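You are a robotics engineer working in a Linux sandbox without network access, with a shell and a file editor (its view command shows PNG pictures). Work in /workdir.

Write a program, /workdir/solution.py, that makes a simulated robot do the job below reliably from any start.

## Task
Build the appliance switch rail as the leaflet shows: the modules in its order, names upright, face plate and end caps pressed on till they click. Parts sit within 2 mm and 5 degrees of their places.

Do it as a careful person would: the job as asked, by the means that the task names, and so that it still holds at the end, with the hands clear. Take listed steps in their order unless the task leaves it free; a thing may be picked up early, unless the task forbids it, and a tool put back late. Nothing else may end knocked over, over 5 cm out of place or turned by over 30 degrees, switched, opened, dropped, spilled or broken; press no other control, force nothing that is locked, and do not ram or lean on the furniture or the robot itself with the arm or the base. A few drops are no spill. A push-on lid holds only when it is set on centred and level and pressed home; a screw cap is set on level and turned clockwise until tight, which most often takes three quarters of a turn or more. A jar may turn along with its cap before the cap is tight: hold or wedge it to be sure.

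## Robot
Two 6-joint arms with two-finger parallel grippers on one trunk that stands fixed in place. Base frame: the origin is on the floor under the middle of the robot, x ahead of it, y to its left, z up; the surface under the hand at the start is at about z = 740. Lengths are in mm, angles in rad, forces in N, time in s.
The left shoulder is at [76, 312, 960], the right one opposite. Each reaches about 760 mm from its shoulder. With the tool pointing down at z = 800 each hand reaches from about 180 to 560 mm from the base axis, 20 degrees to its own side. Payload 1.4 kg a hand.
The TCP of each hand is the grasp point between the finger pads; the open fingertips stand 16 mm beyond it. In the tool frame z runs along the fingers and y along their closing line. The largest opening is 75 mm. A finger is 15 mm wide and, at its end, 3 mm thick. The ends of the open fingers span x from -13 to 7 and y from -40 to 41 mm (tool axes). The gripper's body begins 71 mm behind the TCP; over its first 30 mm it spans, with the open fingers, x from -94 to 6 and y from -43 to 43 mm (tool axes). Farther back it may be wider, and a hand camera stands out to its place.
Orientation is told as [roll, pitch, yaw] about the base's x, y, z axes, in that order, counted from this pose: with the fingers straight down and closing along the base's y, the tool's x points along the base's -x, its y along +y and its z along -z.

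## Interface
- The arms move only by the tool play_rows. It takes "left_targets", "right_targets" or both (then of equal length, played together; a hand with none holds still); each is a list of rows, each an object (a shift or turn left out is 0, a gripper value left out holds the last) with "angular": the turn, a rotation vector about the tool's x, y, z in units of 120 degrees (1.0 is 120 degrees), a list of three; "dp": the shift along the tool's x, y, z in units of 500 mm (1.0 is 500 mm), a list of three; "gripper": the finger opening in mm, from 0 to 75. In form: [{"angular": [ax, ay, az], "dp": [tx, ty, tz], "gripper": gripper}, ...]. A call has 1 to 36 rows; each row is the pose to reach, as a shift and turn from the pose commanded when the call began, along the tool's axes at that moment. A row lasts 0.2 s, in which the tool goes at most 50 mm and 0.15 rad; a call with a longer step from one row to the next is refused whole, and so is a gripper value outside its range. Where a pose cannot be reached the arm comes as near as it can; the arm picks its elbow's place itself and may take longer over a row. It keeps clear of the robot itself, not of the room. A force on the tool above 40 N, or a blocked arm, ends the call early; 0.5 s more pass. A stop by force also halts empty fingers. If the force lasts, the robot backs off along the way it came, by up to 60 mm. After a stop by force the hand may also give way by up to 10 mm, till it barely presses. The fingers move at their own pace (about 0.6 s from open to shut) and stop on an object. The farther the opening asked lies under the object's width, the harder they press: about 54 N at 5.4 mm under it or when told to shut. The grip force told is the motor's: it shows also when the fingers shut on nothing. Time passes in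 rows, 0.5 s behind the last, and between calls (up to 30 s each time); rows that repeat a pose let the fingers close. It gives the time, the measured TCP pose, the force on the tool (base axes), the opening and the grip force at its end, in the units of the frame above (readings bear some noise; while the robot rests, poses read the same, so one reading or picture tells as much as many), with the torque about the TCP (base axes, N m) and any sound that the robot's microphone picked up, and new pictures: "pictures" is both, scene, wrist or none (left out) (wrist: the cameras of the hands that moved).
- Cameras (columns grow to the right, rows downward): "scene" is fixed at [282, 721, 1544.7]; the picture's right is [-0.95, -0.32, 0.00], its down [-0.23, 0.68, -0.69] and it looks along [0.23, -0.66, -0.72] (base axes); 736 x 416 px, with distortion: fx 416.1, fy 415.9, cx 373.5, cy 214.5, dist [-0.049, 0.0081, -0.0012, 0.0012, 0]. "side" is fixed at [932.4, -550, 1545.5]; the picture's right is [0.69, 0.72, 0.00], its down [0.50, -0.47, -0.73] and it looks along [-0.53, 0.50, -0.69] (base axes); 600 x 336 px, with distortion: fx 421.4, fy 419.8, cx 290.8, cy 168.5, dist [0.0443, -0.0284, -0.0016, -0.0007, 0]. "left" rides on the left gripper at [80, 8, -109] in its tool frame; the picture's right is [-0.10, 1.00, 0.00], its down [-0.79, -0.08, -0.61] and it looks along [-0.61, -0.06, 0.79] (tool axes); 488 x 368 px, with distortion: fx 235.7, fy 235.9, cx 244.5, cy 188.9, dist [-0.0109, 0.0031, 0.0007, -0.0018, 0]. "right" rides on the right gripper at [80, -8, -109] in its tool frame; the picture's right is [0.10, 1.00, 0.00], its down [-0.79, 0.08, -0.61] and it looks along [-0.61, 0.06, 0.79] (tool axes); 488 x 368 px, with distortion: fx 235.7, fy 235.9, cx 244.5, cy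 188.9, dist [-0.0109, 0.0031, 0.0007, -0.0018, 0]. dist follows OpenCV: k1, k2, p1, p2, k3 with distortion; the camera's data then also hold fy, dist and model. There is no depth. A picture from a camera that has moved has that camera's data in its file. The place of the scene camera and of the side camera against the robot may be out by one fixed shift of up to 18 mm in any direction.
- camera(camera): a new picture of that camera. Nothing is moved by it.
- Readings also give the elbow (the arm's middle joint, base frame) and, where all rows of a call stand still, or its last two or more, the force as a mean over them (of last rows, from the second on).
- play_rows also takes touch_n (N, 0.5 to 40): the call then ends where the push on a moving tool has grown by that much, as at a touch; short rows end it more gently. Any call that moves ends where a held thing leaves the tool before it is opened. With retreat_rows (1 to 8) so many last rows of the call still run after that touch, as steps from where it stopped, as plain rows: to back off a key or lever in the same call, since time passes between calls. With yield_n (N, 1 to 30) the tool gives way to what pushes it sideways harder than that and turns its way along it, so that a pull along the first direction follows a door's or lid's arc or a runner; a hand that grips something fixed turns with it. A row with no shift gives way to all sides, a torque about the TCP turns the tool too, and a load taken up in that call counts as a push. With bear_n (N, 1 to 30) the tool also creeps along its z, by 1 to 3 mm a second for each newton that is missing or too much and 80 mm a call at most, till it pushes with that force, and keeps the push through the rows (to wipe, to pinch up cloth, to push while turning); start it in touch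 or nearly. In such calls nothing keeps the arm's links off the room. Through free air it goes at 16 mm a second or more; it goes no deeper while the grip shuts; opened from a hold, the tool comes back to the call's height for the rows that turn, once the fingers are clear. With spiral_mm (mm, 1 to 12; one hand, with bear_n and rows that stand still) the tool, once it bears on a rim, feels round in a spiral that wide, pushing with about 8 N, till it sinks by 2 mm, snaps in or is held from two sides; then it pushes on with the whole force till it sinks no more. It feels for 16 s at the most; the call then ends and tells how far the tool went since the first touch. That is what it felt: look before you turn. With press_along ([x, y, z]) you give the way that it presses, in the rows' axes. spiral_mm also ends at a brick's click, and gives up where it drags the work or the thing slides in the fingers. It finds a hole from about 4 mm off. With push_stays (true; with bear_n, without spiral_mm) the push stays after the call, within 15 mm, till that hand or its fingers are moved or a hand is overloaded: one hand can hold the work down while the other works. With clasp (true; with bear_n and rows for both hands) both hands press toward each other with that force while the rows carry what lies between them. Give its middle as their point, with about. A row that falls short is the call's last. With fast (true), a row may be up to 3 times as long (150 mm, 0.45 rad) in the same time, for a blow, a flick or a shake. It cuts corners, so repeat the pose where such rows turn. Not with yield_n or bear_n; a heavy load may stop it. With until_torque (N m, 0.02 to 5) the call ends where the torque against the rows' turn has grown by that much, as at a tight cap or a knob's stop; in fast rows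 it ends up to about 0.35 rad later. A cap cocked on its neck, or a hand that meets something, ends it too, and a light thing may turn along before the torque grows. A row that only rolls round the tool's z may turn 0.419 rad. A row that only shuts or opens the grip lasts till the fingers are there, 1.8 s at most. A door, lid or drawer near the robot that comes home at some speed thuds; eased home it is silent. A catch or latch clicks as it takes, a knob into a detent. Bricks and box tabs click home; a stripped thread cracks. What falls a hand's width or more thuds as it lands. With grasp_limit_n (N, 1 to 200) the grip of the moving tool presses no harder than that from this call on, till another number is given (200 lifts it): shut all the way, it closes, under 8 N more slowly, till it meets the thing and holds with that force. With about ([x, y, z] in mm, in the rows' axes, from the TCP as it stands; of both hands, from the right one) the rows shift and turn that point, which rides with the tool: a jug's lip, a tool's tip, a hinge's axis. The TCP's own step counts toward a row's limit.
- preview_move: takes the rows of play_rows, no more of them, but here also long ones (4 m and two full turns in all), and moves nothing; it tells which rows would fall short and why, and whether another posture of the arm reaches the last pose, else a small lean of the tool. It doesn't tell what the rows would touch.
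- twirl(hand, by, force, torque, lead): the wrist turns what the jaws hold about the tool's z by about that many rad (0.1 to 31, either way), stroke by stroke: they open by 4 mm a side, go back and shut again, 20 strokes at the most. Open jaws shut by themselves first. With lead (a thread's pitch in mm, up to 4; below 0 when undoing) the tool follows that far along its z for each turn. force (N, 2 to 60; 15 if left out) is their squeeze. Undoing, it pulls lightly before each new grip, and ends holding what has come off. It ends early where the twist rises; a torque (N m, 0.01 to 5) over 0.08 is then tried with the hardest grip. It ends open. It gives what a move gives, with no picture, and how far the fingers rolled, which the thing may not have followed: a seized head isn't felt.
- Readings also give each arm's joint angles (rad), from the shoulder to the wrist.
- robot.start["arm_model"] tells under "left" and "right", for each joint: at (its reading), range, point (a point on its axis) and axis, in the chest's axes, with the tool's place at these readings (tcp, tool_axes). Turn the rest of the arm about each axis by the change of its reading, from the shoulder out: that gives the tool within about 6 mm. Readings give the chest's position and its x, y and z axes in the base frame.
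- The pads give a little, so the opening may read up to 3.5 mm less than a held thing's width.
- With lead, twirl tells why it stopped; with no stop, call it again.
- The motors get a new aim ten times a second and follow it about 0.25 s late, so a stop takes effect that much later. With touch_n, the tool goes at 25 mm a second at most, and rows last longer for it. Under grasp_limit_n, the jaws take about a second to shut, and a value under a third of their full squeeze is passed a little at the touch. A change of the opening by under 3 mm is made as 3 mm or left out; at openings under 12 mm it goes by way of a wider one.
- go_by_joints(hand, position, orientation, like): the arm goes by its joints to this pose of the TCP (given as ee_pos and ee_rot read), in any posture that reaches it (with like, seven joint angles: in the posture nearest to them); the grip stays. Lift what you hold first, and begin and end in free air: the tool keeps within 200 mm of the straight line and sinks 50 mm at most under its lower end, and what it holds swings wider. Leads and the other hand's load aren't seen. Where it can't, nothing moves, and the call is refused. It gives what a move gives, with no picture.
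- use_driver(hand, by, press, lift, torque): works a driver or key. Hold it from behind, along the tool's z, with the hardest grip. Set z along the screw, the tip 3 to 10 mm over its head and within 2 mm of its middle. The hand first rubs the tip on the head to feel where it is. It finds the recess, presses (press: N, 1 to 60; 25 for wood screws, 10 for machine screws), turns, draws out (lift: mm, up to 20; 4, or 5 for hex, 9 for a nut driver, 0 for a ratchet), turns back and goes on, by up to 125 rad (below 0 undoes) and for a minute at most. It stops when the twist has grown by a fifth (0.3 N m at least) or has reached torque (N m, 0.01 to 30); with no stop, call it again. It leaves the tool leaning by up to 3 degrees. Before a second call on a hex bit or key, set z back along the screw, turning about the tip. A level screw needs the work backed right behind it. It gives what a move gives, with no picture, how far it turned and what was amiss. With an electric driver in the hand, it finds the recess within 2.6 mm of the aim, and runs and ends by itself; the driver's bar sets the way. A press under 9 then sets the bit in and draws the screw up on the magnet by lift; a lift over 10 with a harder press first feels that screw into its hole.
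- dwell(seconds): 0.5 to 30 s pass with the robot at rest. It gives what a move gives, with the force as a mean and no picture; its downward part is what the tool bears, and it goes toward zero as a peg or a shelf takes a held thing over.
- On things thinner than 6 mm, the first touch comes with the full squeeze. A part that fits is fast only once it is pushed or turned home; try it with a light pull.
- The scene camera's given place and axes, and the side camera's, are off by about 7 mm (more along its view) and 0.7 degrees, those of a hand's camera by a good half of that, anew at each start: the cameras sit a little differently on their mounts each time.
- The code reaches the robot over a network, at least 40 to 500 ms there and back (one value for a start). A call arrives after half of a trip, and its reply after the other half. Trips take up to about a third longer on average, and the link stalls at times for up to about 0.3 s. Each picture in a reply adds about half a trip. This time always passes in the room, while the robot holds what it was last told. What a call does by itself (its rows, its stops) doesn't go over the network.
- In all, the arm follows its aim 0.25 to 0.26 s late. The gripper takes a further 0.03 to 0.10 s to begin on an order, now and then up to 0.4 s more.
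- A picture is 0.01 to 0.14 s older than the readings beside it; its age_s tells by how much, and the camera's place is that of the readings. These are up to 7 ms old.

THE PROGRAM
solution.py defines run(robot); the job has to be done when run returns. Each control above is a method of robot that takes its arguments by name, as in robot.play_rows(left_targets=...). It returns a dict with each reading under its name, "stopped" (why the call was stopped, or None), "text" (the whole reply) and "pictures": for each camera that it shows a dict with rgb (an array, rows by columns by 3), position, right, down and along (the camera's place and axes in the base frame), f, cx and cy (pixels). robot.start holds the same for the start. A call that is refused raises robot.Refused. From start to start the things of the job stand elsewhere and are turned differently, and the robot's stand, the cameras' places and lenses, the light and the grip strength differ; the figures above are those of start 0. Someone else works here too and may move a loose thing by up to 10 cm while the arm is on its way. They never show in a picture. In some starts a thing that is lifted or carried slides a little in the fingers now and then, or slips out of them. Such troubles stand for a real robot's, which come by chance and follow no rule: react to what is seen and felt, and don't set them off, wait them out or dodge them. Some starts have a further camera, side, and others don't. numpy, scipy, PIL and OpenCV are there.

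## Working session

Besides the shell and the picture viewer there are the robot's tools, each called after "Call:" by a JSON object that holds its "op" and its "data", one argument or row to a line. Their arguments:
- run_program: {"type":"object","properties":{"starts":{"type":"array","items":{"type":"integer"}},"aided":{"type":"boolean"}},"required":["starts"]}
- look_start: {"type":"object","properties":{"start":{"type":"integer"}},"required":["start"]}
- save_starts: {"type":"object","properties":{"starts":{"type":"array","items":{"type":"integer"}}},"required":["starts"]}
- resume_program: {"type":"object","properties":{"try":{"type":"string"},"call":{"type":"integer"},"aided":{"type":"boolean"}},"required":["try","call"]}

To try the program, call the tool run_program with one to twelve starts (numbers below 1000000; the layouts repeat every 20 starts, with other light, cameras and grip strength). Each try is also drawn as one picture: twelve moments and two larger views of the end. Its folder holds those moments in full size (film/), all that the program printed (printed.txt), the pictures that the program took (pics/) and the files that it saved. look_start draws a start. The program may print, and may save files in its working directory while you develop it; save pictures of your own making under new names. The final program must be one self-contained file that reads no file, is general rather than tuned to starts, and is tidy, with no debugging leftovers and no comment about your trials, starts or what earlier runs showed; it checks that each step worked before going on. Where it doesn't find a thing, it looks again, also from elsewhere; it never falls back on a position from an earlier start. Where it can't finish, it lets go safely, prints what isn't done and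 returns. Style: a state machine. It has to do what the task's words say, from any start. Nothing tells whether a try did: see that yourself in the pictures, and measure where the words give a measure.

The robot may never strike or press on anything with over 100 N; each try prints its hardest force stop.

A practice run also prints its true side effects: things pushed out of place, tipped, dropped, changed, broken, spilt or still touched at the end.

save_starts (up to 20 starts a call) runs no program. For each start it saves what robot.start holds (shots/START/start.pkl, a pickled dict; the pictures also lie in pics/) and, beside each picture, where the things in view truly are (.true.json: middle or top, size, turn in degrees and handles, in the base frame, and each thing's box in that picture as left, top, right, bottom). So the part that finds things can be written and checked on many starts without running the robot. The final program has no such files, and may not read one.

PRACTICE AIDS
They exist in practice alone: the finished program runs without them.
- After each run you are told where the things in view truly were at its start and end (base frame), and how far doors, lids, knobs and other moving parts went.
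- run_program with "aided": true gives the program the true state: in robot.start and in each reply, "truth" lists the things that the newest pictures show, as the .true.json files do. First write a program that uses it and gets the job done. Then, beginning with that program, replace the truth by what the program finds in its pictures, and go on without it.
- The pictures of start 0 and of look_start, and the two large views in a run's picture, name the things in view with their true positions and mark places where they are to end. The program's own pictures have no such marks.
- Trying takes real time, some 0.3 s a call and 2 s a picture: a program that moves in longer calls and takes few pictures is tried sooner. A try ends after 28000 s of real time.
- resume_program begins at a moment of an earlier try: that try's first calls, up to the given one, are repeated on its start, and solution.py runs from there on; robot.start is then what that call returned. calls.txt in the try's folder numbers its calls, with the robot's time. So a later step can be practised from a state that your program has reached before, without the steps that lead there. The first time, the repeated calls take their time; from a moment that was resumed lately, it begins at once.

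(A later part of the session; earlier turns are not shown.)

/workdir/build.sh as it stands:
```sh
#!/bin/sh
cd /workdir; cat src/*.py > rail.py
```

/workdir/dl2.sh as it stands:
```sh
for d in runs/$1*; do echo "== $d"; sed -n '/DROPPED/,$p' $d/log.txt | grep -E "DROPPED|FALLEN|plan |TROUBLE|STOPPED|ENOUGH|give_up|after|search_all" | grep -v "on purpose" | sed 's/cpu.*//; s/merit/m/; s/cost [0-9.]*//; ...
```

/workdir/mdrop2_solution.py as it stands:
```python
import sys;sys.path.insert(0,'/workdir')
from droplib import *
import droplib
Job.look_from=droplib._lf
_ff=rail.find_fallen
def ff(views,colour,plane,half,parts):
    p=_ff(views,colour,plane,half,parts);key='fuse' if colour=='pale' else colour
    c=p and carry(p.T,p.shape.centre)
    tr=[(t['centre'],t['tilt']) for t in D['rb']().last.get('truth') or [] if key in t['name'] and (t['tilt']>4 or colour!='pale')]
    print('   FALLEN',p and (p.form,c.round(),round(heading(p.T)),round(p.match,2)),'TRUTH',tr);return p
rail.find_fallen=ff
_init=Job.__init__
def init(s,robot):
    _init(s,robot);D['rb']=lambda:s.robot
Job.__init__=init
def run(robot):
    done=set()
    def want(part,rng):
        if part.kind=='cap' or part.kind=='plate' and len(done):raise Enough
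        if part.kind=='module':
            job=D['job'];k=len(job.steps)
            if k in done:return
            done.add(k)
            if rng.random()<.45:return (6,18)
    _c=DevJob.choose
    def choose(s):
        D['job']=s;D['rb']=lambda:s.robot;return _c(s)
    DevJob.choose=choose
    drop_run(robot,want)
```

```bash
cd /workdir; cat src/i_job.py; cat devlib.py
```

```text
# --------------------------------------------------------------------------- the job

FIT = {"grid": fit_grid, "module": fit_module, "plate": fit_plate, "cap": fit_cap}
SEAT_Z = {"grid": TROUGH_HIGH - GRID_SINK, "module": TROUGH_HIGH - GRID_SINK + GRID_HIGH - MODULE_SINK,
          "plate": TROUGH_HIGH, "cap": TROUGH_HIGH - PIN_LONG}
# How far above its seat a part stays when it hasn't gone in.
PERCH = {"grid": GRID_SINK, "module": MODULE_SINK, "cap": PIN_LONG}
# For each kind, the plainest first: the least match that counts as found, and the height of its rack on the board.
FINDING = {"trough": (0.74, 0), "grid": (0.62, 8), "plate": (0.66, 8), "cap": (0.76, 2), "module": (0.46, 0)}
# Places of the TCP in the board's frame, y toward the arm's own side, and the hand's tilt in degrees.
OVERVIEW = (-150, 20, 175, 24)
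VIEWPOINTS = [(-165, 250, 200, 24), (-110, 300, 150, 22), OVERVIEW]
MORE_VIEWPOINTS = [(-70, 340, 140, 24), (-120, 170, 150, 20), (-90, 0, 150, 28),
                   (-200, 100, 170, 12), (-200, 330, 170, 12), (-290, 200, 170, 0)]
# The arm, its y in the board's frame, and the hand's yaw and tilt in degrees.
LEAFLET_VIEWS = [("left", -20, -14, 57), ("left", -20, -32, 62), ("left", 20, 8, 62), ("left", 0, -10, 52),
                 ("right", -80, 0, 58), ("right", -150, -10, 55), ("left", 130, 0, 55)]
MOST_SETBACKS = 10


class GiveUp(Exception):
    """The job can't be finished."""


class Step:
    """A part of some kind and colour that belongs at y along the trough."""

    def __init__(self, kind, colour, y=0.0):
        self.kind, self.colour, self.y = kind, colour, y
        self.name, self.place = name_of(kind, colour), shift(0, y, SEAT_Z[kind])


class Job:
    """The state machine: each state is a method that returns the next state.

    find_board, survey, read_leaflet; then for each step choose, pick, fit, release, check, press and
    tick_off; at last inspect. From choose, search looks for a part that is missing, and put_aside
    stands a picked part within better reach. A setback leads through recover to the state noted in resume.
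    """

    def __init__(self, robot):
        self.robot, self.belief = robot, Belief()
        self.arms = [Arm(robot, side, self.belief) for side in ("left", "right")]
        self.board = self.plan = self.trouble = self.gland = self.steps = self.last_seen = None
        self.missing, self.setbacks, self.balked, self.resume = list(KIT), 0, [], self.find_board

    def run(self):
        state = self.find_board
        while state:
            if state in (self.survey, self.choose, self.check):
                self.resume = state
            try:
                state = state()
            except (Trouble, self.robot.Refused) as trouble:
                print(f"Setback: {trouble}")
                self.trouble = trouble
                self.setbacks += 1
                state = self.recover if self.setbacks <= MOST_SETBACKS else self.give_up
            except GiveUp as reason:
                print(f"Giving up: {reason}")
                state = self.give_up

    # ----- helpers

    @property
    def trough(self):
        return next(part for part in self.belief.parts if part.kind == "trough")

    @property
    def fitted(self):
        return [part for part in self.belief.parts if part.base]

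    @property
    def latched(self):
        """Whether one more part has clicked home than those that are ticked off."""
        return sum(arm.clicks for arm in self.arms) > sum(part.kind in PRESSING for part in self.fitted)

    def others(self, part=None):
        return [other for other in self.belief.parts if other not in (part, self.board)]

    def seat(self, step):
        return self.trough.T @ step.place

    def park(self, arm):
        rest = shift(330, 330 * arm.sign, 960) @ pointing(0, 0)
        if gap(arm.tool, rest)[0] > 40:
            travel(arm, rest, 900)

    def use(self, arm):
        """Makes room for an arm."""
        if arm is not self.arm:
            self.park(self.arm)
        self.arm = arm
        arm.settle()
        return arm

    def look_from(self, arm, x, y, z, tilt, yaw=0):
        goal = self.board.T @ shift(x, y * arm.sign, z) @ pointing(yaw * arm.sign, tilt)
        travel(self.use(arm), goal, 880, grip=None if arm.held else 75)
        return arm.look()

    def take_in(self, part, cov):
        self.missing.remove((part.kind, part.colour))
        self.belief.enter(part, cov)

    def discover(self, views, x, y, half, astray):
        """Takes in the missing parts that the pictures show around a place in the board's frame."""
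        for kind, (least, rack) in FINDING.items():
            if all(kind != wanted for wanted, _ in self.missing):
                continue
            found = []
            for view, height in product(views, {rack, 0, TABLE_Z - BOARD_Z} if astray else [rack]):
                high = 1.5 if height > 0 else 0.3
                for part in candidates(view, kind, self.board.T @ shift(x, y, height), half, self.others(), high):
                    on_board = np.all(np.abs((inverse(self.board.T) @ part.T)[:2, 3]) < BOARD_HALF)
                    if part.match > least and on_board == (height >= 0):
                        found.append((part, high))
            for part, high in sorted(found, key=lambda entry: -entry[0].match):
                if (kind, part.colour) in self.missing and not any(overlap(part, other, -3) for other in self.others()):
                    self.take_in(part, spread6(3.0, high, 0.2, np.degrees(2.5 / part.shape.radius)))
            if kind in LONG and any(kind == wanted for wanted, _ in self.missing):
                break
        self.belief.observe(self.arm, views[-1])
        if self.gland is None and ("trough", "pale") not in self.missing:
            self.gland = gland_side(views, self.trough)
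            if self.gland is None:
                self.lose(self.trough)

    def discover_fallen(self, views, x, y, half):
        """Takes in the missing modules that the pictures show around a place, whichever way up they are."""
        for colour in [colour for kind, colour in self.missing if kind == "module"]:
            part = find_fallen(views, colour, self.board.T @ shift(x, y), half, self.others())
            if part:
                self.take_in(part, spread6(2, 1, 2, 2))

    def mistaken(self, view, part):
        """Whether a picture shows that a small loose part isn't what or where it is thought to be."""
        if part.base or part.holder or part.kind in LONG or part.seen < 60:
            return False
        return part.match < FAINT_MATCH or colour_of(view, part, self.belief.parts) in {"pale", *COLOURS} - {part.colour}

    def lose(self, part):
        self.last_seen = (inverse(self.board.T) @ part.world)[:2, 3]
        if part.holder:
            part.T, part.holder.held, part.holder = part.world, None, None
        self.belief.forget(part)
        self.missing.append((part.kind, part.colour))

    def note_drop(self, part):
        """A part that fell over its seat should rest on the rail; elsewhere it has to be searched for.

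        The face plate is always searched for: in a single picture the bare rail may pass for it.
        """
        seat, perch = self.seat(self.steps[0]), PERCH.get(part.kind)
        if perch and self.plan.spot is None and np.linalg.norm((part.world - seat)[:2, 3]) < 25:
            note_resting(part.holder, seat[2, 3] + perch / 2, spread6(4, perch / 2, 4, np.degrees(4 / part.shape.radius)))
        else:
            self.lose(part)

    def take_stock(self, lost):
        """After a setback, gives up what is no longer sure."""
        held = self.arm.held
        if held and self.arm.opening < self.plan.grasp.width - 6:
            self.note_drop(held)
        elif lost and lost.kind == "trough" and self.fitted:
            self.belief.loosen(lost, spread6(8, 0, 0, 2))
        elif lost and lost is not held:
            self.lose(lost)
        elif held and self.setbacks > 1:
            self.belief.loosen(held, nudged(held) / 4)

    def obstacles(self, part):
        """The other parts, except those that this one rests on."""
        return [other for other in self.others(part) if not overlap(part, other, -6)]

    def best_plan(self, step):
        """The best way to bring a fitting part to its seat, or else nearer to it."""
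        parts = [part for part in self.others() if (part.kind, part.colour) == (step.kind, step.colour) and not part.base]
        seat = self.seat(step)
        plans = [plan for part in parts if not part.askew for plan in direct_plans(part, seat, self.arms, self.obstacles(part))]
        plans = plans or [plan for part in parts for plan in relay_plans(part, seat, self.arms, self.obstacles(part), self.board)]
        if not plans:
            raise GiveUp(f"no hand can get at the {step.name}")
        return max(plans, key=lambda plan: plan.merit)

    def righting_plan(self, part):
        """The next move that helps to stand a fallen module up; after setbacks, other grasps get their turn."""
        setting = self.arms, [*self.obstacles(part), self.board], self.board
        plans = [*rolling_plans(part, *setting), *fetching_plans(part, *setting)]
        if not plans:
            raise GiveUp(f"no hand can get at the fallen {part.name}")
        fresh = [plan for plan in plans if all(sum(gap(part.T @ plan.grasp.T, T)) > 30 for T in self.balked)]
        return max(fresh or plans, key=lambda plan: plan.merit)

    # ----- states

    def find_board(self):
        pictures = self.robot.start["pictures"]
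        for name in ("scene", "side", "scene"):
            if name in pictures:
                fit, T = find_board(View(pictures[name]))
                if fit > 0.35:
                    self.board = Part("board", T)
                    self.belief.anchor(self.board, self.arms, 14, 1.2)
                    return self.survey
                for arm in self.arms:
                    self.park(self.use(arm))
                pictures = {**pictures, **self.robot.camera(camera="scene")["pictures"]}
        raise GiveUp("the board with the kit isn't to be seen")

    def survey(self):
        views = [self.look_from(arm, *viewpoint) for arm in self.arms[::-1] for viewpoint in VIEWPOINTS]
        self.discover(views, 0, 0, np.add(BOARD_HALF, 10), False)
        return self.choose

    def search(self):
        """Looks for what is missing around the place where it was last seen."""
        if self.last_seen is None:
            return self.search_all_over
        (x, y), views = self.last_seen, []
        # In a single picture a fallen module may pass for a standing one.
        wary = "module" in dict(self.missing) and (self.setbacks > 1 or not isinstance(self.trouble, Lost))
        for dx, dy in ((-40, 0), (-70, 90), (-70, -90), (-130, 0)):
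            arm = self.arms[int(y + dy < -30)]
            views.append(self.look_from(arm, np.clip(x + dx, -240, -50), np.clip(y + dy, -400, 400) * arm.sign, 135, 14))
            if not wary:
                self.discover(views[-1:], x, y, (170, 170), True)
            if not self.missing:
                return self.choose
        self.discover_fallen(views, x, y, (250, 250))
        for kind, colour in [thing for thing in self.missing if thing[0] in ("grid", "plate")]:
            ends = [self.look_from(arm, np.clip(x + 30, -200, 20), np.clip(y * arm.sign + 70, 40, 400), 150, 0, -90) for arm in self.arms]
            part = find_askew(views + ends, kind, colour, self.board.T @ shift(x, y), self.others())
            if part:
                # Until the grid is in, such a part is in the way and is first stood on the table.
                part.askew = not self.fitted
                self.take_in(part, spread6(2, 2, 1.5, 1))
        return self.search_all_over if self.missing else self.choose

    def search_all_over(self):
        views = []
        for viewpoint, arm in product(MORE_VIEWPOINTS + VIEWPOINTS, self.arms):
            views.append(self.look_from(arm, *viewpoint))
            for part in self.others():
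                if self.mistaken(views[-1], part):
                    self.lose(part)
            self.discover(views[-1:], -50, 0, np.add(BOARD_HALF, 100), True)
            if not self.missing:
                return self.choose
        self.discover_fallen(views, -110, 0, (300, 560))
        if self.missing:
            raise GiveUp("can't find: " + ", ".join(name_of(*thing) for thing in self.missing))
        return self.choose

    def read_leaflet(self):
        for side, y, yaw, tilt in LEAFLET_VIEWS:
            arm = self.use(self.arms[side == "right"])
            travel(arm, self.board.T @ shift(100, y, 130) @ pointing(yaw, tilt), 880, grip=75)
            order = read_leaflet(arm.snap())
            if order:
                modules = [Step("module", colour, y * self.gland) for colour, y in zip(order, SLOT_Y)]
                modules.sort(key=lambda step: step.colour not in COLOURS)
                self.steps = [Step("grid", "dark"), *modules, Step("plate", "pale"), Step("cap", "dark", CAP_Y), Step("cap", "dark", -CAP_Y)]
                return self.choose
        raise GiveUp("the leaflet can't be read")

    def choose(self):
        if self.missing:
            return self.search
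        if self.steps is None:
            return self.read_leaflet
        if not self.steps:
            return self.inspect
        if self.plan and self.plan.part.holder:
            self.use(self.plan.grasp.arm)
            return self.fit if self.plan.spot is None else self.put_aside
        for part in self.others():
            if part.form in FALLEN:
                self.plan = self.righting_plan(part)
                return self.pick
        if not self.fitted:
            # Later the rail would be in the way of a far reach for the face plate.
            self.plan = self.best_plan(next(step for step in self.steps if step.kind == "plate"))
            if self.plan.spot is not None:
                return self.pick
        self.plan = self.best_plan(self.steps[0])
        return self.pick

    def pick(self):
        part, grasp = self.plan.part, self.plan.grasp
        arm = self.use(grasp.arm)
        view = approach(arm, part, grasp)
        if self.mistaken(view, part):
            raise Lost(part)
        if part.form == "module" and part.colour in COLOURS and upside_down(view, Part("module", part.T @ turn(Z, 90 - 90 * self.gland))):
            part.T = part.T @ turn(Z, 180)
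            self.belief.enter(part, spread6(1.5, 0.3, 0.2, 2))
            return self.choose
        self.balked.append(part.T @ grasp.T)
        take(arm, part, grasp)
        self.balked.clear()
        return self.fit if self.plan.spot is None else self.put_aside

    def put_aside(self):
        set_down(self.arm, self.plan)
        return self.choose

    def fit(self):
        arm, step, part = self.arm, self.steps[0], self.plan.part
        FIT[step.kind](arm, lambda: self.seat(step), np.sign(step.y))
        arm.look(touching=True)
        off = to_twist(inverse(self.seat(step)) @ part.world)
        if not self.latched and (off[2] > (5 if step.kind == "cap" else 4) or np.linalg.norm(off[:2]) > 5):
            raise Trouble(f"the {step.name} didn't go in")
        return self.release

    def release(self):
        self.belief.loosen(self.trough, spread6(0.5, 0, 0, 0.1))
        let_go(self.arm, 42 if self.steps[0].kind == "module" else self.plan.grasp.opening, self.seat(self.steps[0])[2, 3])
        return self.check

    def check(self):
        """Makes sure that the part has stayed in its seat, if need be from a second viewpoint."""
        step, part = self.steps[0], self.plan.part

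        def seated():
            distance, angle = gap(part.T, self.seat(step))
            return part.match > FAINT_MATCH and distance < 4 and angle < 6

        if not seated():
            self.belief.loosen(part, nudged(part))
            self.look_from(self.arm, *OVERVIEW)
            if not seated() and not self.latched:
                self.resume = self.choose
                raise Lost(part)
        return self.press if step.kind in PRESSING else self.tick_off

    def press(self):
        """Presses on the part till it clicks, and then on earlier ones in case one of them has come loose."""
        for part in [self.plan.part] * 2 + [part for part in self.fitted if part.kind in PRESSING]:
            if not self.latched:
                choice = grasps(PRESSING, part.kind, sorted(self.arms, key=lambda arm: arm is not self.arm))
                grasp = max(choice, key=lambda grasp: grasp.ease(part.world) - grasp.cost)
                press_on(self.use(grasp.arm), part, grasp)
        if not self.latched:
            self.resume = self.choose
            raise Trouble(f"the {self.plan.part.name} didn't click")
        return self.tick_off

    def tick_off(self):
        self.belief.attach(self.plan.part, self.trough, self.steps.pop(0).place)
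        self.setbacks = 0
        return self.choose

    def inspect(self):
        self.look_from(self.arm, *OVERVIEW)
        doubtful = [part.name for part in self.fitted if part.seen > 20 and part.match < FAINT_MATCH]
        self.park(self.arm)
        print("The rail is built." + (f" Not seen clearly in place: {', '.join(doubtful)}." if doubtful else ""))

    def recover(self):
        """Backs away from what went wrong and takes the work up again."""
        arm = self.arm
        if arm.held and self.latched:
            return self.release
        if self.resume == self.choose:
            self.take_stock(self.trouble.part if isinstance(self.trouble, Lost) else None)
            if self.plan and not arm.held:
                arm.grip(self.plan.grasp.opening)
        if arm.tool[2, 3] < 870:
            back_off(arm, 40)
        arm.settle()
        if self.board and self.setbacks % 3 == 0:
            self.belief.loosen(arm, np.diag((0.1 * ERROR_SPREAD) ** 2))
            self.look_from(arm, *OVERVIEW)
        return self.check if self.latched else self.resume

    def give_up(self):
        """Stands a held part on the table, clears the hands and tells what is left."""
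        for arm in self.arms:
            try:
                if arm.held:
                    if self.plan.spot is None:
                        spots = free_spots(arm.held, self.others(arm.held), self.board)
                        self.plan.spot = max(spots, key=self.plan.grasp.ease, default=arm.held.world)
                    set_down(self.use(arm), self.plan)
                elif self.plan and arm is self.arm:
                    arm.grip(self.plan.grasp.opening)
                self.park(arm)
            except (Trouble, self.robot.Refused) as trouble:
                print(f"The {arm.side} hand isn't clear: {trouble}")
        left = ["the whole rail"] if self.steps is None else [step.name for step in self.steps]
        print("Not done: " + (", ".join(left) or "the last look"))


def run(robot):
    Job(robot).run()
import pickle,os,time,numpy as np,cv2
from rail import *
import rail,builtins
def print(*a,**k):
    with open('log.txt','a') as fh: builtins.print(*a,**k,file=fh)
if os.getcwd()=='/workdir': print=builtins.print
np.set_printoptions(precision=1,suppress=True,linewidth=200)
def overlay(view,parts,sc=2):
    im=cv2.resize(cv2.cvtColor((255*(view.rgb/255.)**.7).astype(np.uint8),cv2.COLOR_RGB2BGR),None,fx=sc,fy=sc,interpolation=cv2.INTER_CUBIC)
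    for b in parts:
        i=view.visible(b,parts)
        if not len(i):continue
        for u in view.project(carry(b.world,b.shape.points[i])):cv2.circle(im,tuple(np.round(((u+.5)*sc-.5)*16).astype(int)),10,(255,0,255) if b.holder else (0,255,0),-1,cv2.LINE_AA,4)
    return cv2.rotate(im,cv2.ROTATE_180)
def truth_world(B):
    P={}
    def add(n,k,x,y,z,cov):
        P[n]=Part(k,shift(x,y,z));B.enter(P[n],cov)
    add('board','board',568,45,752,spread6(1,.1,.01,.1))
    add('trough','trough',484,45,752,spread6(1,.2,.05,.2));add('grid','grid',571,45,760,spread6(1,.3,.1,.3));add('plate','plate',656,45,760,spread6(1,.3,.1,.3))
    for n,x,y in[('red',493,-225),('fuse1',493,250),('blue',568,415),('fuse2',493,380),('yellow',493,315),('fuse3',568,-325),('green',493,-160),('fuse4',493,-290)]:add(n,'module',x,y,752,spread6(1,.2,.2,1))
    add('capL','cap',493,445,754,spread6(1,.5,.5,1));add('capR','cap',493,-355,754,spread6(1,.5,.5,1))
    return P
def tw(T):
    t=to_twist(T);return np.r_[t[:3],np.degrees(t[3:])]
class Spy:
    """wraps the robot: counts calls, prints sounds"""
    def __init__(s,robot,n=0): s._r=robot;s.start=robot.start;s.Refused=robot.Refused;s.n=n;s.last=robot.start;s.truth={};pickle.dump(dict(robot.start),open('start.pkl','wb'))
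    def __getattr__(s,k):
        if k.startswith('_'): raise AttributeError(k)
        f=getattr(s._r,k)
        def g(**kw):
            r=f(**kw);s.n+=1;s.last=r
            with open('replies.pkl','ab') as fh: pickle.dump((s.n,k,kw,{a:b for a,b in r.items() if a!='pictures'}),fh)
            for t in r.get('truth') or []:
                s.truth[t['name']]=t
            for line in r['text'].split('\n'):
                if 'heard' in line: print('   [call',s.n,']',line[:200],[r[x+'_ft_force'] for x in('left','right') if x+'_targets' in kw],'bear' if 'bear_n' in kw else '')
            if r['stopped']:print('   [call',s.n,'] STOPPED',r['stopped'])
            return r
        return g
def save(name,state,arms):
    rb=arms[0].robot;keep=[a.reply for a in arms]
    for a in arms:a.robot=None;a.reply=None
    pickle.dump((rb.n,state),open(f'ck_{name}.pkl','wb'));print('CHECKPOINT',name,'after call',rb.n)
    for a,k in zip(arms,keep):a.robot=rb;a.reply=k
_look=Arm.look
def look(self,*a,**k):
    before=self.tool.copy();t=time.process_time();view=_look(self,*a,**k);n=self.robot.n
    parts=[p for p in self.belief.parts if p.holder in(None,self)]
    print(f'look {n} {self.side} corr',tw(inverse(before)@self.tool),' '.join(f'{p.name.split()[0] if p.kind=="module" else p.kind}:{p.seen}/{p.match:.2f}' for p in parts if p.seen>15),f'cpu {time.process_time()-t:.1f}')
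    cv2.imwrite(f'o{n:03d}.jpg',overlay(view,parts),[cv2.IMWRITE_JPEG_QUALITY,88])
    return view
Arm.look=look
def replies(run):
    out=[];fh=open(f'/workdir/runs/{run}/replies.pkl','rb')
    while True:
        try:out.append(pickle.load(fh))
        except EOFError:return out
def load(robot,path):
    n,state=pickle.load(open('/workdir/runs/'+path,'rb'));robot=Spy(robot,n)
    for a in state[1]:a.robot=robot;a.reply=robot.start
    return robot,state
def tr_(robot,name,near=None):
    ts=[t for t in robot.last.get('truth') or [] if name in t['name']]
    if near is not None and ts: ts=[min(ts,key=lambda t:np.linalg.norm(np.array(t['centre'])-near))]
    return [(t['centre'],t['yaw']+90,t['tilt'],t['foot_top_z']) for t in ts]
class Replay:
    """plays back the replies of a run, whatever is asked"""
    class Refused(Exception):pass
    def __init__(s,run):
        import glob,json
        s.log=replies(run);s.n=0;s.last=None
        s.start=pickle.load(open('/workdir/runs/%s/start.pkl'%run if os.path.exists('/workdir/runs/%s/start.pkl'%run) else '/workdir/shots/%s/start.pkl'%run.split('start')[1],'rb'))
        s.pics=[f for f in sorted(glob.glob(f'/workdir/runs/{run}/pics/*.png'),key=lambda f:int(f.split('/')[-1].split('_')[0])) if '/000_' not in f]
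    def __getattr__(s,k):
        if k.startswith('_'): raise AttributeError(k)
        def g(**kw):
            import json
            n,name,kw0,r=s.log[s.n];s.n+=1;assert name==k,(name,k,n)
            if k=='camera':
                f=s.pics.pop(0);d=json.load(open(f[:-3]+'json'));d['rgb']=cv2.imread(f)[...,::-1].copy();r=dict(r,pictures={kw['camera']:d})
            return r
        return g

class DevJob(Job):
    first='find_board'
    def find_board(s):
        return Job.find_board(s) if s.first=='find_board' else getattr(s,s.first)
def _wrap(name):
    f=getattr(Job,name)
    def g(s):
        rb=s.robot;t=time.process_time()
        if name=='choose' and rb.n:
            keep=[a.reply for a in s.arms];s.robot=None;s.resume=None
            for a in s.arms:a.robot=a.reply=None
            tr,s.trouble=s.trouble,None
            pickle.dump((rb.n,s),open(f'ck{rb.n:03d}.pkl','wb'));s.robot=rb;s.trouble=tr;s.resume=s.choose
            for a,k in zip(s.arms,keep):a.robot=rb;a.reply=k
        print(f'## {name} call {rb.n} t={rb.last.get("time_s")}', s.steps[0].name if s.steps else '')
        if name=='recover':print('   TROUBLE',s.trouble)
        if name in('release','recover') and s.arm.held and s.steps:print('   off',tw(inverse(s.seat(s.steps[0]))@s.arm.held.world),'latched',s.latched,'open',s.arm.opening)
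        r=f(s)
        if name=='choose' and r==s.pick:
            p=s.plan;print(f'   plan {p.part.name} {p.grasp.arm.side} merit {p.merit:.2f} cost {p.grasp.cost:.3f} at',tw(inverse(s.board.T)@p.part.T)+(568,45,752,0,0,0),'' if p.spot is None else tw(inverse(s.board.T)@p.spot)+(568,45,752,0,0,0),f'cpu {time.process_time()-t:.1f}')
        if name in('survey','search'):print('   missing',s.missing,'gland',s.gland,[(p.name,(tw(inverse(s.board.T)@p.T)+(568,45,752,0,0,0))[[0,1,2,5]].round().tolist(),round(float(p.match),2)) for p in s.others() if p not in s.fitted],f'cpu {time.process_time()-t:.1f}')
        return r
    g.__name__=name;return g
for _n in'survey search read_leaflet choose pick put_aside fit press release inspect recover give_up'.split():setattr(DevJob,_n,_wrap(_n))
def dev_run(robot,ck=None):
    if ck:
        n,job=pickle.load(open('/workdir/runs/'+ck,'rb'));robot=Spy(robot,n);job.robot=robot;job.first='choose'
        for a in job.arms:a.robot=robot;a.reply=robot.start;a.clicks=getattr(a,'clicks',0)
    else:job=DevJob(Spy(robot))
    job.run()
_check=Job.check
def check(s):
    step,part=s.steps[0],s.plan.part
    print('   after',tw(inverse(s.seat(step))@part.T),part.seen,round(float(part.match),2));return _check(s)
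DevJob.check=check
_inspect=DevJob.inspect
def inspect(s):
    r=_inspect(s)
    print('   final',' '.join(f'{p.name[:3]}:{p.seen}/{p.match:.2f}' for p in s.fitted))
    return r
DevJob.inspect=inspect

# ---- event record for offline re-filtering
EV=dict(list=None,quiet=0,file=None)
def ev(*e):
    if EV['quiet']:return
    if EV['list'] is not None:EV['list'].append(e)
    elif os.getcwd()!='/workdir':
        with open('events.pkl','ab') as fh:pickle.dump(e,fh)
def armstate(a):return a.side,a.q.copy(),a.slack.copy(),a.load.copy(),a.opening
def pid(p):
    if not hasattr(p,'uid'):p.uid=int(time.time()*1e6)%10**12+id(p)%997
    return p.uid
_l2=Arm.look
def look(self,*a,**k):
    EV['quiet']+=1
    try:v=_l2(self,*a,**k)
    finally:EV['quiet']-=1
    pic=dict(rgb=cv2.imencode('.png',v.rgb)[1],f=v.focal[0],fy=v.focal[1],cx=v.centre[0]+.5,cy=v.centre[1]+.5,dist=v.dist)
    job=EV.get('job');ev('look',self.robot.n,armstate(self),pic,bool(k.get('touching')),(job.steps[0].kind,job.steps[0].y) if job and job.steps else None)
    return v
Arm.look=look
_enter,_loosen,_forget=Belief.enter,Belief.loosen,Belief.forget
def enter(s,t,cov):
    import sys
    who=sys._getframe(1).f_code.co_name;job=EV.get('job')
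    if isinstance(t,Part) and job:ev('enter',who,pid(t),t.kind,t.colour,t.T.copy(),cov,armstate(job.arm),job.plan and (job.plan.grasp.T,job.plan.grasp.tip),job.steps[0].y if job.plan and job.plan.spot is None and job.steps else None)
    _enter(s,t,cov)
def loosen(s,t,cov):
    import sys
    if isinstance(t,Part):ev('loosen',sys._getframe(1).f_code.co_name,pid(t),cov)
    _loosen(s,t,cov)
Belief.enter,Belief.loosen=enter,loosen
_run=Job.run
def jobrun(s):EV['job']=s;_run(s)
Job.run=jobrun
def events(run):
    out=[];fh=open(f'/workdir/runs/{run}/events.pkl','rb')
    while True:
        try:out.append(pickle.load(fh))
        except EOFError:return out
def find_ck(robot,cks):
    import glob,json
    pos=[p['position'] for p in robot.start['pictures'].values()]
    for ck in cks:
        for f in glob.glob(f'/workdir/runs/{ck.split("/")[0]}/pics/*t.json'):
            if '/000_' not in f and any(np.allclose(json.load(open(f))['position'],p,atol=.3) for p in pos):return ck
    raise KeyError(list(robot.start))
```

```bash
cd /workdir; ./build.sh; cp mdrop2_solution.py solution.py
```

```text
(no output)
```

Call:
{"op": "run_program", "data": {
  "starts": [5010,5011,5012,5013],
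  "aided": true
}}

```text
start 5010: the program ran to its end; ended at 684 s after 358 calls; force stops 0; side effects: rail cover is still touched; picture: runs/052_start5010/film.png
truly, at the start (base frame, mm): module grid middle [571.0, 45.0, 768.0], turned -90.0 degrees; red hob module middle [493.0, -225.0, 774.0], turned -90.0 degrees; white fuse module middle [493.0, 250.0, 774.0], turned -90.0 degrees; blue fridge module middle [568.0, 415.0, 774.0], turned -90.0 degrees; white fuse module middle [493.0, 380.0, 774.0], turned -90.0 degrees; yellow hood module middle [493.0, 315.0, 774.0], turned -90.0 degrees; white fuse module middle [568.0, -325.0, 774.0], turned -90.0 degrees; green washer module middle [493.0, -160.0, 774.0], turned -90.0 degrees; white fuse module middle [493.0, -290.0, 774.0], turned -90.0 degrees; face plate middle [656.0, 45.0, 767.0], turned -90.0 degrees; end cap middle [493.0, 445.0, 766.0], turned -90.0 degrees; end cap middle [493.0, -355.0, 766.0], turned -90.0 degrees; aluminium trough middle [484.0, 56.0, 769.0], turned -90.0 degrees; switch kit board middle [568.0, 45.0, 751.0], turned -90.0 degrees
truly, at the end (base frame, mm): module grid middle [483.0, 45.0, 786.0], turned -90.0 degrees; red hob module middle [483.0, 143.0, 788.0], turned -90.0 degrees; white fuse module middle [483.0, 59.0, 788.0], turned -90.0 degrees; blue fridge module middle [483.0, 87.0, 788.0], turned -90.0 degrees; white fuse module middle [483.0, 115.0, 788.0], turned -90.0 degrees; yellow hood module middle [483.0, 31.0, 788.0], turned -89.0 degrees; white fuse module middle [483.0, -53.0, 788.0], turned -90.0 degrees; green washer module middle [483.0, -25.0, 788.0], turned -90.0 degrees; white fuse module middle [483.0, 3.0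, 788.0], turned -90.0 degrees; face plate middle [386.0, 214.0, 747.0], turned -90.0 degrees; end cap middle [493.0, 445.0, 766.0], turned -90.0 degrees; end cap middle [493.0, -355.0, 766.0], turned -90.0 degrees; aluminium trough middle [483.0, 56.0, 769.0], turned -90.0 degrees; switch kit board middle [568.0, 45.0, 751.0], turned -90.0 degrees
truly, parts that move: laser bracket slides from 0 (shut) to 160 (open) mm: -0 at the start, -0 to -0 on the way, -0 at the end; laser pole crank turns from 0 (shut) to 2880 (open) degrees: -0 at the start, -0 to -0 on the way, -0 at the end
Setback: dropped on purpose
Setback: the yellow module isn't where it was
Setback: dropped on purpose

start 5011: the program ran to its end; ended at 612 s after 264 calls; force stops 0; side effects: rail cover is still touched; picture: runs/052_start5011/film.png
truly, at the start (base frame, mm): module grid middle [571.0, 45.0, 768.0], turned -90.0 degrees; red hob module middle [493.0, -225.0, 774.0], turned -90.0 degrees; white fuse module middle [493.0, 250.0, 774.0], turned -90.0 degrees; blue fridge module middle [568.0, 415.0, 774.0], turned -90.0 degrees; white fuse module middle [493.0, 380.0, 774.0], turned -90.0 degrees; yellow hood module middle [493.0, 315.0, 774.0], turned -90.0 degrees; white fuse module middle [568.0, -325.0, 774.0], turned -90.0 degrees; green washer module middle [493.0, -160.0, 774.0], turned -90.0 degrees; white fuse module middle [493.0, -290.0, 774.0], turned -90.0 degrees; face plate middle [656.0, 45.0, 767.0], turned -90.0 degrees; end cap middle [493.0, 445.0, 766.0], turned -90.0 degrees; end cap middle [493.0, -355.0, 766.0], turned -90.0 degrees; aluminium trough middle [484.0, 56.0, 769.0], turned -90.0 degrees; switch kit board middle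 [568.0, 45.0, 751.0], turned -90.0 degrees
truly, at the end (base frame, mm): module grid middle [483.0, 45.0, 786.0], turned -90.0 degrees; red hob module middle [483.0, 143.0, 788.0], turned -90.0 degrees; white fuse module middle [483.0, 59.0, 788.0], turned -90.0 degrees; blue fridge module middle [483.0, 87.0, 788.0], turned -90.0 degrees; white fuse module middle [483.0, 115.0, 788.0], turned -90.0 degrees; yellow hood module middle [483.0, 31.0, 788.0], turned -90.0 degrees; white fuse module middle [483.0, -54.0, 788.0], turned -90.0 degrees; green washer module middle [483.0, -26.0, 788.0], turned -90.0 degrees; white fuse module middle [483.0, 3.0, 788.0], turned -90.0 degrees; face plate middle [386.0, 215.0, 747.0], turned -90.0 degrees; end cap middle [493.0, 445.0, 766.0], turned -90.0 degrees; end cap middle [493.0, -355.0, 766.0], turned -90.0 degrees; aluminium trough middle [483.0, 56.0, 769.0], turned -90.0 degrees; switch kit board middle [568.0, 45.0, 751.0], turned -90.0 degrees
truly, parts that move: laser bracket slides from 0 (shut) to 160 (open) mm: -0 at the start, -0 to -0 on the way, -0 at the end; laser pole crank turns from 0 (shut) to 2880 (open) degrees: -0 at the start, -0 to -0 on the way, -0 at the end
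Setback: the red module isn't where it was
Setback: dropped on purpose
Setback: the yellow module isn't where it was

start 5012: the program ran to its end; ended at 485 s after 264 calls; force stops 0; side effects: none; picture: runs/052_start5012/film.png
truly, at the start (base frame, mm): module grid middle [571.0, 45.0, 768.0], turned -90.0 degrees; red hob module middle [493.0, -225.0, 774.0], turned -90.0 degrees; white fuse module middle [493.0, 250.0, 774.0], turned -90.0 degrees; blue fridge module middle [568.0, 415.0, 774.0], turned -90.0 degrees; white fuse module middle [493.0, 380.0, 774.0], turned -90.0 degrees; yellow hood module middle [493.0, 315.0, 774.0], turned -90.0 degrees; white fuse module middle [568.0, -325.0, 774.0], turned -90.0 degrees; green washer module middle [493.0, -160.0, 774.0], turned -90.0 degrees; white fuse module middle [493.0, -290.0, 774.0], turned -90.0 degrees; face plate middle [656.0, 45.0, 767.0], turned -90.0 degrees; end cap middle [493.0, 445.0, 766.0], turned -90.0 degrees; end cap middle [493.0, -355.0, 766.0], turned -90.0 degrees; aluminium trough middle [484.0, 56.0, 769.0], turned -90.0 degrees; switch kit board middle [568.0, 45.0, 751.0], turned -90.0 degrees
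truly, at the end (base frame, mm): module grid middle [483.0, 45.0, 786.0], turned -90.0 degrees; red hob module middle [483.0, 143.0, 788.0], turned -90.0 degrees; white fuse module middle [483.0, 115.0, 788.0], turned -90.0 degrees; blue fridge module middle [483.0, 88.0, 788.0], turned -90.0 degrees; white fuse module middle [535.0, 369.0, 772.0], turned -105.0 degrees; yellow hood module middle [483.0, 31.0, 788.0], turned -90.0 degrees; white fuse module middle [483.0, 3.0, 788.0], turned -90.0 degrees; green washer module middle [483.0, -25.0, 788.0], turned -90.0 degrees; white fuse module middle [483.0, 60.0, 788.0], turned -90.0 degrees; face plate middle [391.0, 214.0, 747.0], turned -90.0 degrees; end cap middle [493.0, 445.0, 766.0], turned -90.0 degrees; end cap middle [493.0, -355.0, 766.0], turned -90.0 degrees; aluminium trough middle [483.0, 56.0, 769.0], turned -90.0 degrees; switch kit board middle [568.0, 45.0, 751.0], turned -90.0 degrees
truly, parts that move: laser bracket slides from 0 (shut) to 160 (open) mm: -0 at the start, -0 to -0 on the way, -0 at the end; laser pole crank turns from 0 (shut) to 2880 (open) degrees: -0 at the start, -0 to -0 on the way, -0 at the end
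Setback: dropped on purpose
Setback: the fuse isn't where it was
Setback: dropped on purpose
Setback: the left hand doesn't get into place with the fuse
Giving up: no hand can get at the fuse
Not done: fuse, face plate, end cap, end cap

start 5013: the program ran to its end; ended at 590 s after 268 calls; force stops 0; side effects: none; picture: runs/052_start5013/film.png
truly, at the start (base frame, mm): module grid middle [571.0, 45.0, 768.0], turned -90.0 degrees; red hob module middle [493.0, -225.0, 774.0], turned -90.0 degrees; white fuse module middle [493.0, 250.0, 774.0], turned -90.0 degrees; blue fridge module middle [568.0, 415.0, 774.0], turned -90.0 degrees; white fuse module middle [493.0, 380.0, 774.0], turned -90.0 degrees; yellow hood module middle [493.0, 315.0, 774.0], turned -90.0 degrees; white fuse module middle [568.0, -325.0, 774.0], turned -90.0 degrees; green washer module middle [493.0, -160.0, 774.0], turned -90.0 degrees; white fuse module middle [493.0, -290.0, 774.0], turned -90.0 degrees; face plate middle [656.0, 45.0, 767.0], turned -90.0 degrees; end cap middle [493.0, 445.0, 766.0], turned -90.0 degrees; end cap middle [493.0, -355.0, 766.0], turned -90.0 degrees
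truly, at the end (base frame, mm): module grid middle [483.0, 46.0, 786.0], turned -90.0 degrees; red hob module middle [483.0, 144.0, 788.0], turned -90.0 degrees; white fuse module middle [543.0, 88.0, 767.0], turned -109.0 degrees; blue fridge module middle [483.0, 88.0, 788.0], turned -90.0 degrees; white fuse module middle [483.0, 116.0, 788.0], turned -90.0 degrees; yellow hood module middle [483.0, 32.0, 788.0], turned -90.0 degrees; white fuse module middle [568.0, -325.0, 774.0], turned -90.0 degrees; green washer module middle [483.0, -25.0, 788.0], turned -90.0 degrees; white fuse module middle [493.0, -290.0, 774.0], turned -90.0 degrees; face plate middle [389.0, 214.0, 747.0], turned -90.0 degrees; end cap middle [493.0, 445.0, 766.0], turned -90.0 degrees; end cap middle [493.0, -355.0, 766.0], turned -90.0 degrees; aluminium trough middle [483.0, 56.0, 769.0], turned -90.0 degrees; switch kit board middle [568.0, 45.0, 751.0], turned -90.0 degrees
truly, parts that move: laser bracket slides from 0 (shut) to 160 (open) mm: -0 at the start, -0 to -0 on the way, -0 at the end
Setback: dropped on purpose
Setback: dropped on purpose
Setback: the left hand can't reach [411.  10. 860.]
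Setback: the left hand can't reach [411.  11. 862.]
Setback: dropped on purpose
Setback: the fuse isn't where it was
Giving up: no hand can get at the fallen fuse
Not done: fuse, fuse, fuse, face plate, end cap, end cap
```

```bash
cd /workdir; bash dl2.sh 052
```

```text
== runs/052_start5010
 DROPPED yellow module row 11 w 35
 plan yellow module left m 0.75 at [489. 25.6 780.4 0. -0. -0.3] 
 TROUBLE the yellow module isn't where it was
 FALLEN None TRUTH [([484.0, 55.0, 813.0], 20)]
 FALLEN ('module', ([483., 46., 814.]), -3, (0.56)) TRUTH [([484.0, 55.0, 813.0], 20)]
 plan yellow module left m 0.80 at [485.2 60.9 794.1 13.9 -10.9 -2.1] 
 after [-0.2 0.1 0. -0. -0.1 0.8] 102 0.96
 DROPPED fuse row 6 w 33
 FALLEN ('on its side', ([544., 259., 764.]), 160, (0.72)) TRUTH [([540.0, 268.0, 765.0], 86)]
 plan fuse left m 1.59 at [550.8 266.1 753.2 3.2 -3.3 159.8] [390. -10. 741. 5.4 -2.2 134.9] 
 plan fuse right m 2.55 at [390.4 -10.2 741.6 5.4 -2.2 134.8] [397.6 -2.4 752. 35.2 -84.9 35.2] 
 plan fuse left m 0.85 at [393.7 -7.8 740.7 -0. -0. 135.1] 
 after [-0.5 0.2 0. -0. -0.2 0.3] 83 1.0
== runs/052_start5011
 DROPPED yellow module row 9 w 35
 plan yellow module left m 0.78 at [489.3 25.5 780.3 -0. 0. -0.6] 
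 TROUBLE the yellow module isn't where it was
 FALLEN ('on its edge', ([605., 51., 772.]), 134, (0.69)) TRUTH [([592.0, 56.0, 772.0], 83)]
 plan yellow module left m 1.55 at [599.1 50.2 753.9 4.9 -5. 133.9] [390.1 -10.1 741.5 8.5 -3.5 134.8] 
 plan yellow module right m 2.50 at [389.1 -7. 742.2 8.4 -3.4 133.8] [390. 7.6 752. 69.3 -69.3 69.3] 
 plan yellow module left m 0.84 at [389.6 -10. 740.6 0. -0. 90. ] 
 plan yellow module right m 0.72 at [389.8 -9.9 740.6 0. 0. -90.4] 
 after [-0.4 -0.2 0. -0. -0.1 -0.1] 119 0.71
== runs/052_start5012
 DROPPED fuse row 9 w 35
 plan fuse left m 0.85 at [487.2 110.4 780.3 0. 0. -0. ] 
 TROUBLE the fuse isn't where it was
 FALLEN ('module', ([676., -65., 815.]), -2, (0.51)) TRUTH [([535.0, 369.0, 772.0], 83)]
 plan fuse left m 0.85 at [493. 249.7 752.7 0. 0.1 -0.1] 
 after [-0.4 0.4 0. -0. -0. 0.5] 82 1.0
 DROPPED fuse row 10 w 33
 FALLEN ('module', ([ 411., -103., 762.]), -1, (0.78)) TRUTH [([535.0, 369.0, 772.0], 83)]
 plan fuse left m 0.85 at [ 406.4 -104.8 741.1 -0.4 -1.4 0.2] 
 TROUBLE the left hand doesn't get into place with the fuse
 plan fuse left m 0.80 at [ 405.1 -104.5 741.1 0.3 0.1 0.5] 
 after [-0.3 0.4 0. -0. -0.1 0.3] 83 1.0
Giving up: no hand can get at the fuse
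== runs/052_start5013
 DROPPED blue module row 7 w 26
 FALLEN ('on its side', ([567., 284., 763.]), -68, (0.83)) TRUTH [([538.0, 265.0, 765.0], 86)]
 plan blue module left m 1.58 at [536.4 273.4 752.5 -2.4 -4.2 -67. ] [390. -75. 741. -3.6 -3.6 -89.9] 
 plan blue module right m 2.39 at [388.2 -70.3 741.3 -3.6 -3.6 -89.7] [397.6 -2.4 752. 35.2 -84.9 35.2] 
 plan blue module left m 0.85 at [392.1 -10.1 740.6 -0. -0. 134.9] 
 after [-0.2 0.1 -0. 0. -0.1 0.4] 101 0.97
 DROPPED yellow module row 7 w 35
 FALLEN ('on its side', ([586., 256., 764.]), 31, (0.83)) TRUTH [([558.0, 238.0, 765.0], 86)]
 plan yellow module left m 1.51 at [551.3 233. 752.9 1.2 -3.6 32.1] [390. -10. 741. 5.4 -2.2 134.9] 
 plan yellow module right m 2.55 at [389.8 -9. 741.6 5.4 -2.3 134.7] [397.6 -2.4 752. 35.2 -84.9 35.2] 
 plan yellow module left m 0.75 at [393.1 -7.6 740.6 -0. -0. 135.3] 
 plan yellow module left m 0.75 at [393.2 -7.5 740.6 0. -0. -45. ] 
 TROUBLE the left hand can't reach [411. 10. 860.]
 plan yellow module left m 0.75 at [393.2 -7.5 740.6 0. -0. -45. ] 
 TROUBLE the left hand can't reach [411. 11. 862.]
 plan yellow module left m 0.75 at [393.2 -8. 740.6 0. -0. -44.9] 
 after [-0.2 0.1 0. 0. -0.1 0.3] 118 0.95
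 DROPPED fuse row 9 w 35
 plan fuse left m 0.78 at [486.8 54.1 780.2 0. -0. -0.1] 
 TROUBLE the fuse isn't where it was
 FALLEN ('on its side', ([570., 108., 765.]), 73, (0.62)) TRUTH [([543.0, 88.0, 767.0], 78)]
## give_up call 266 t=None fuse
Giving up: no hand can get at the fallen fuse
```

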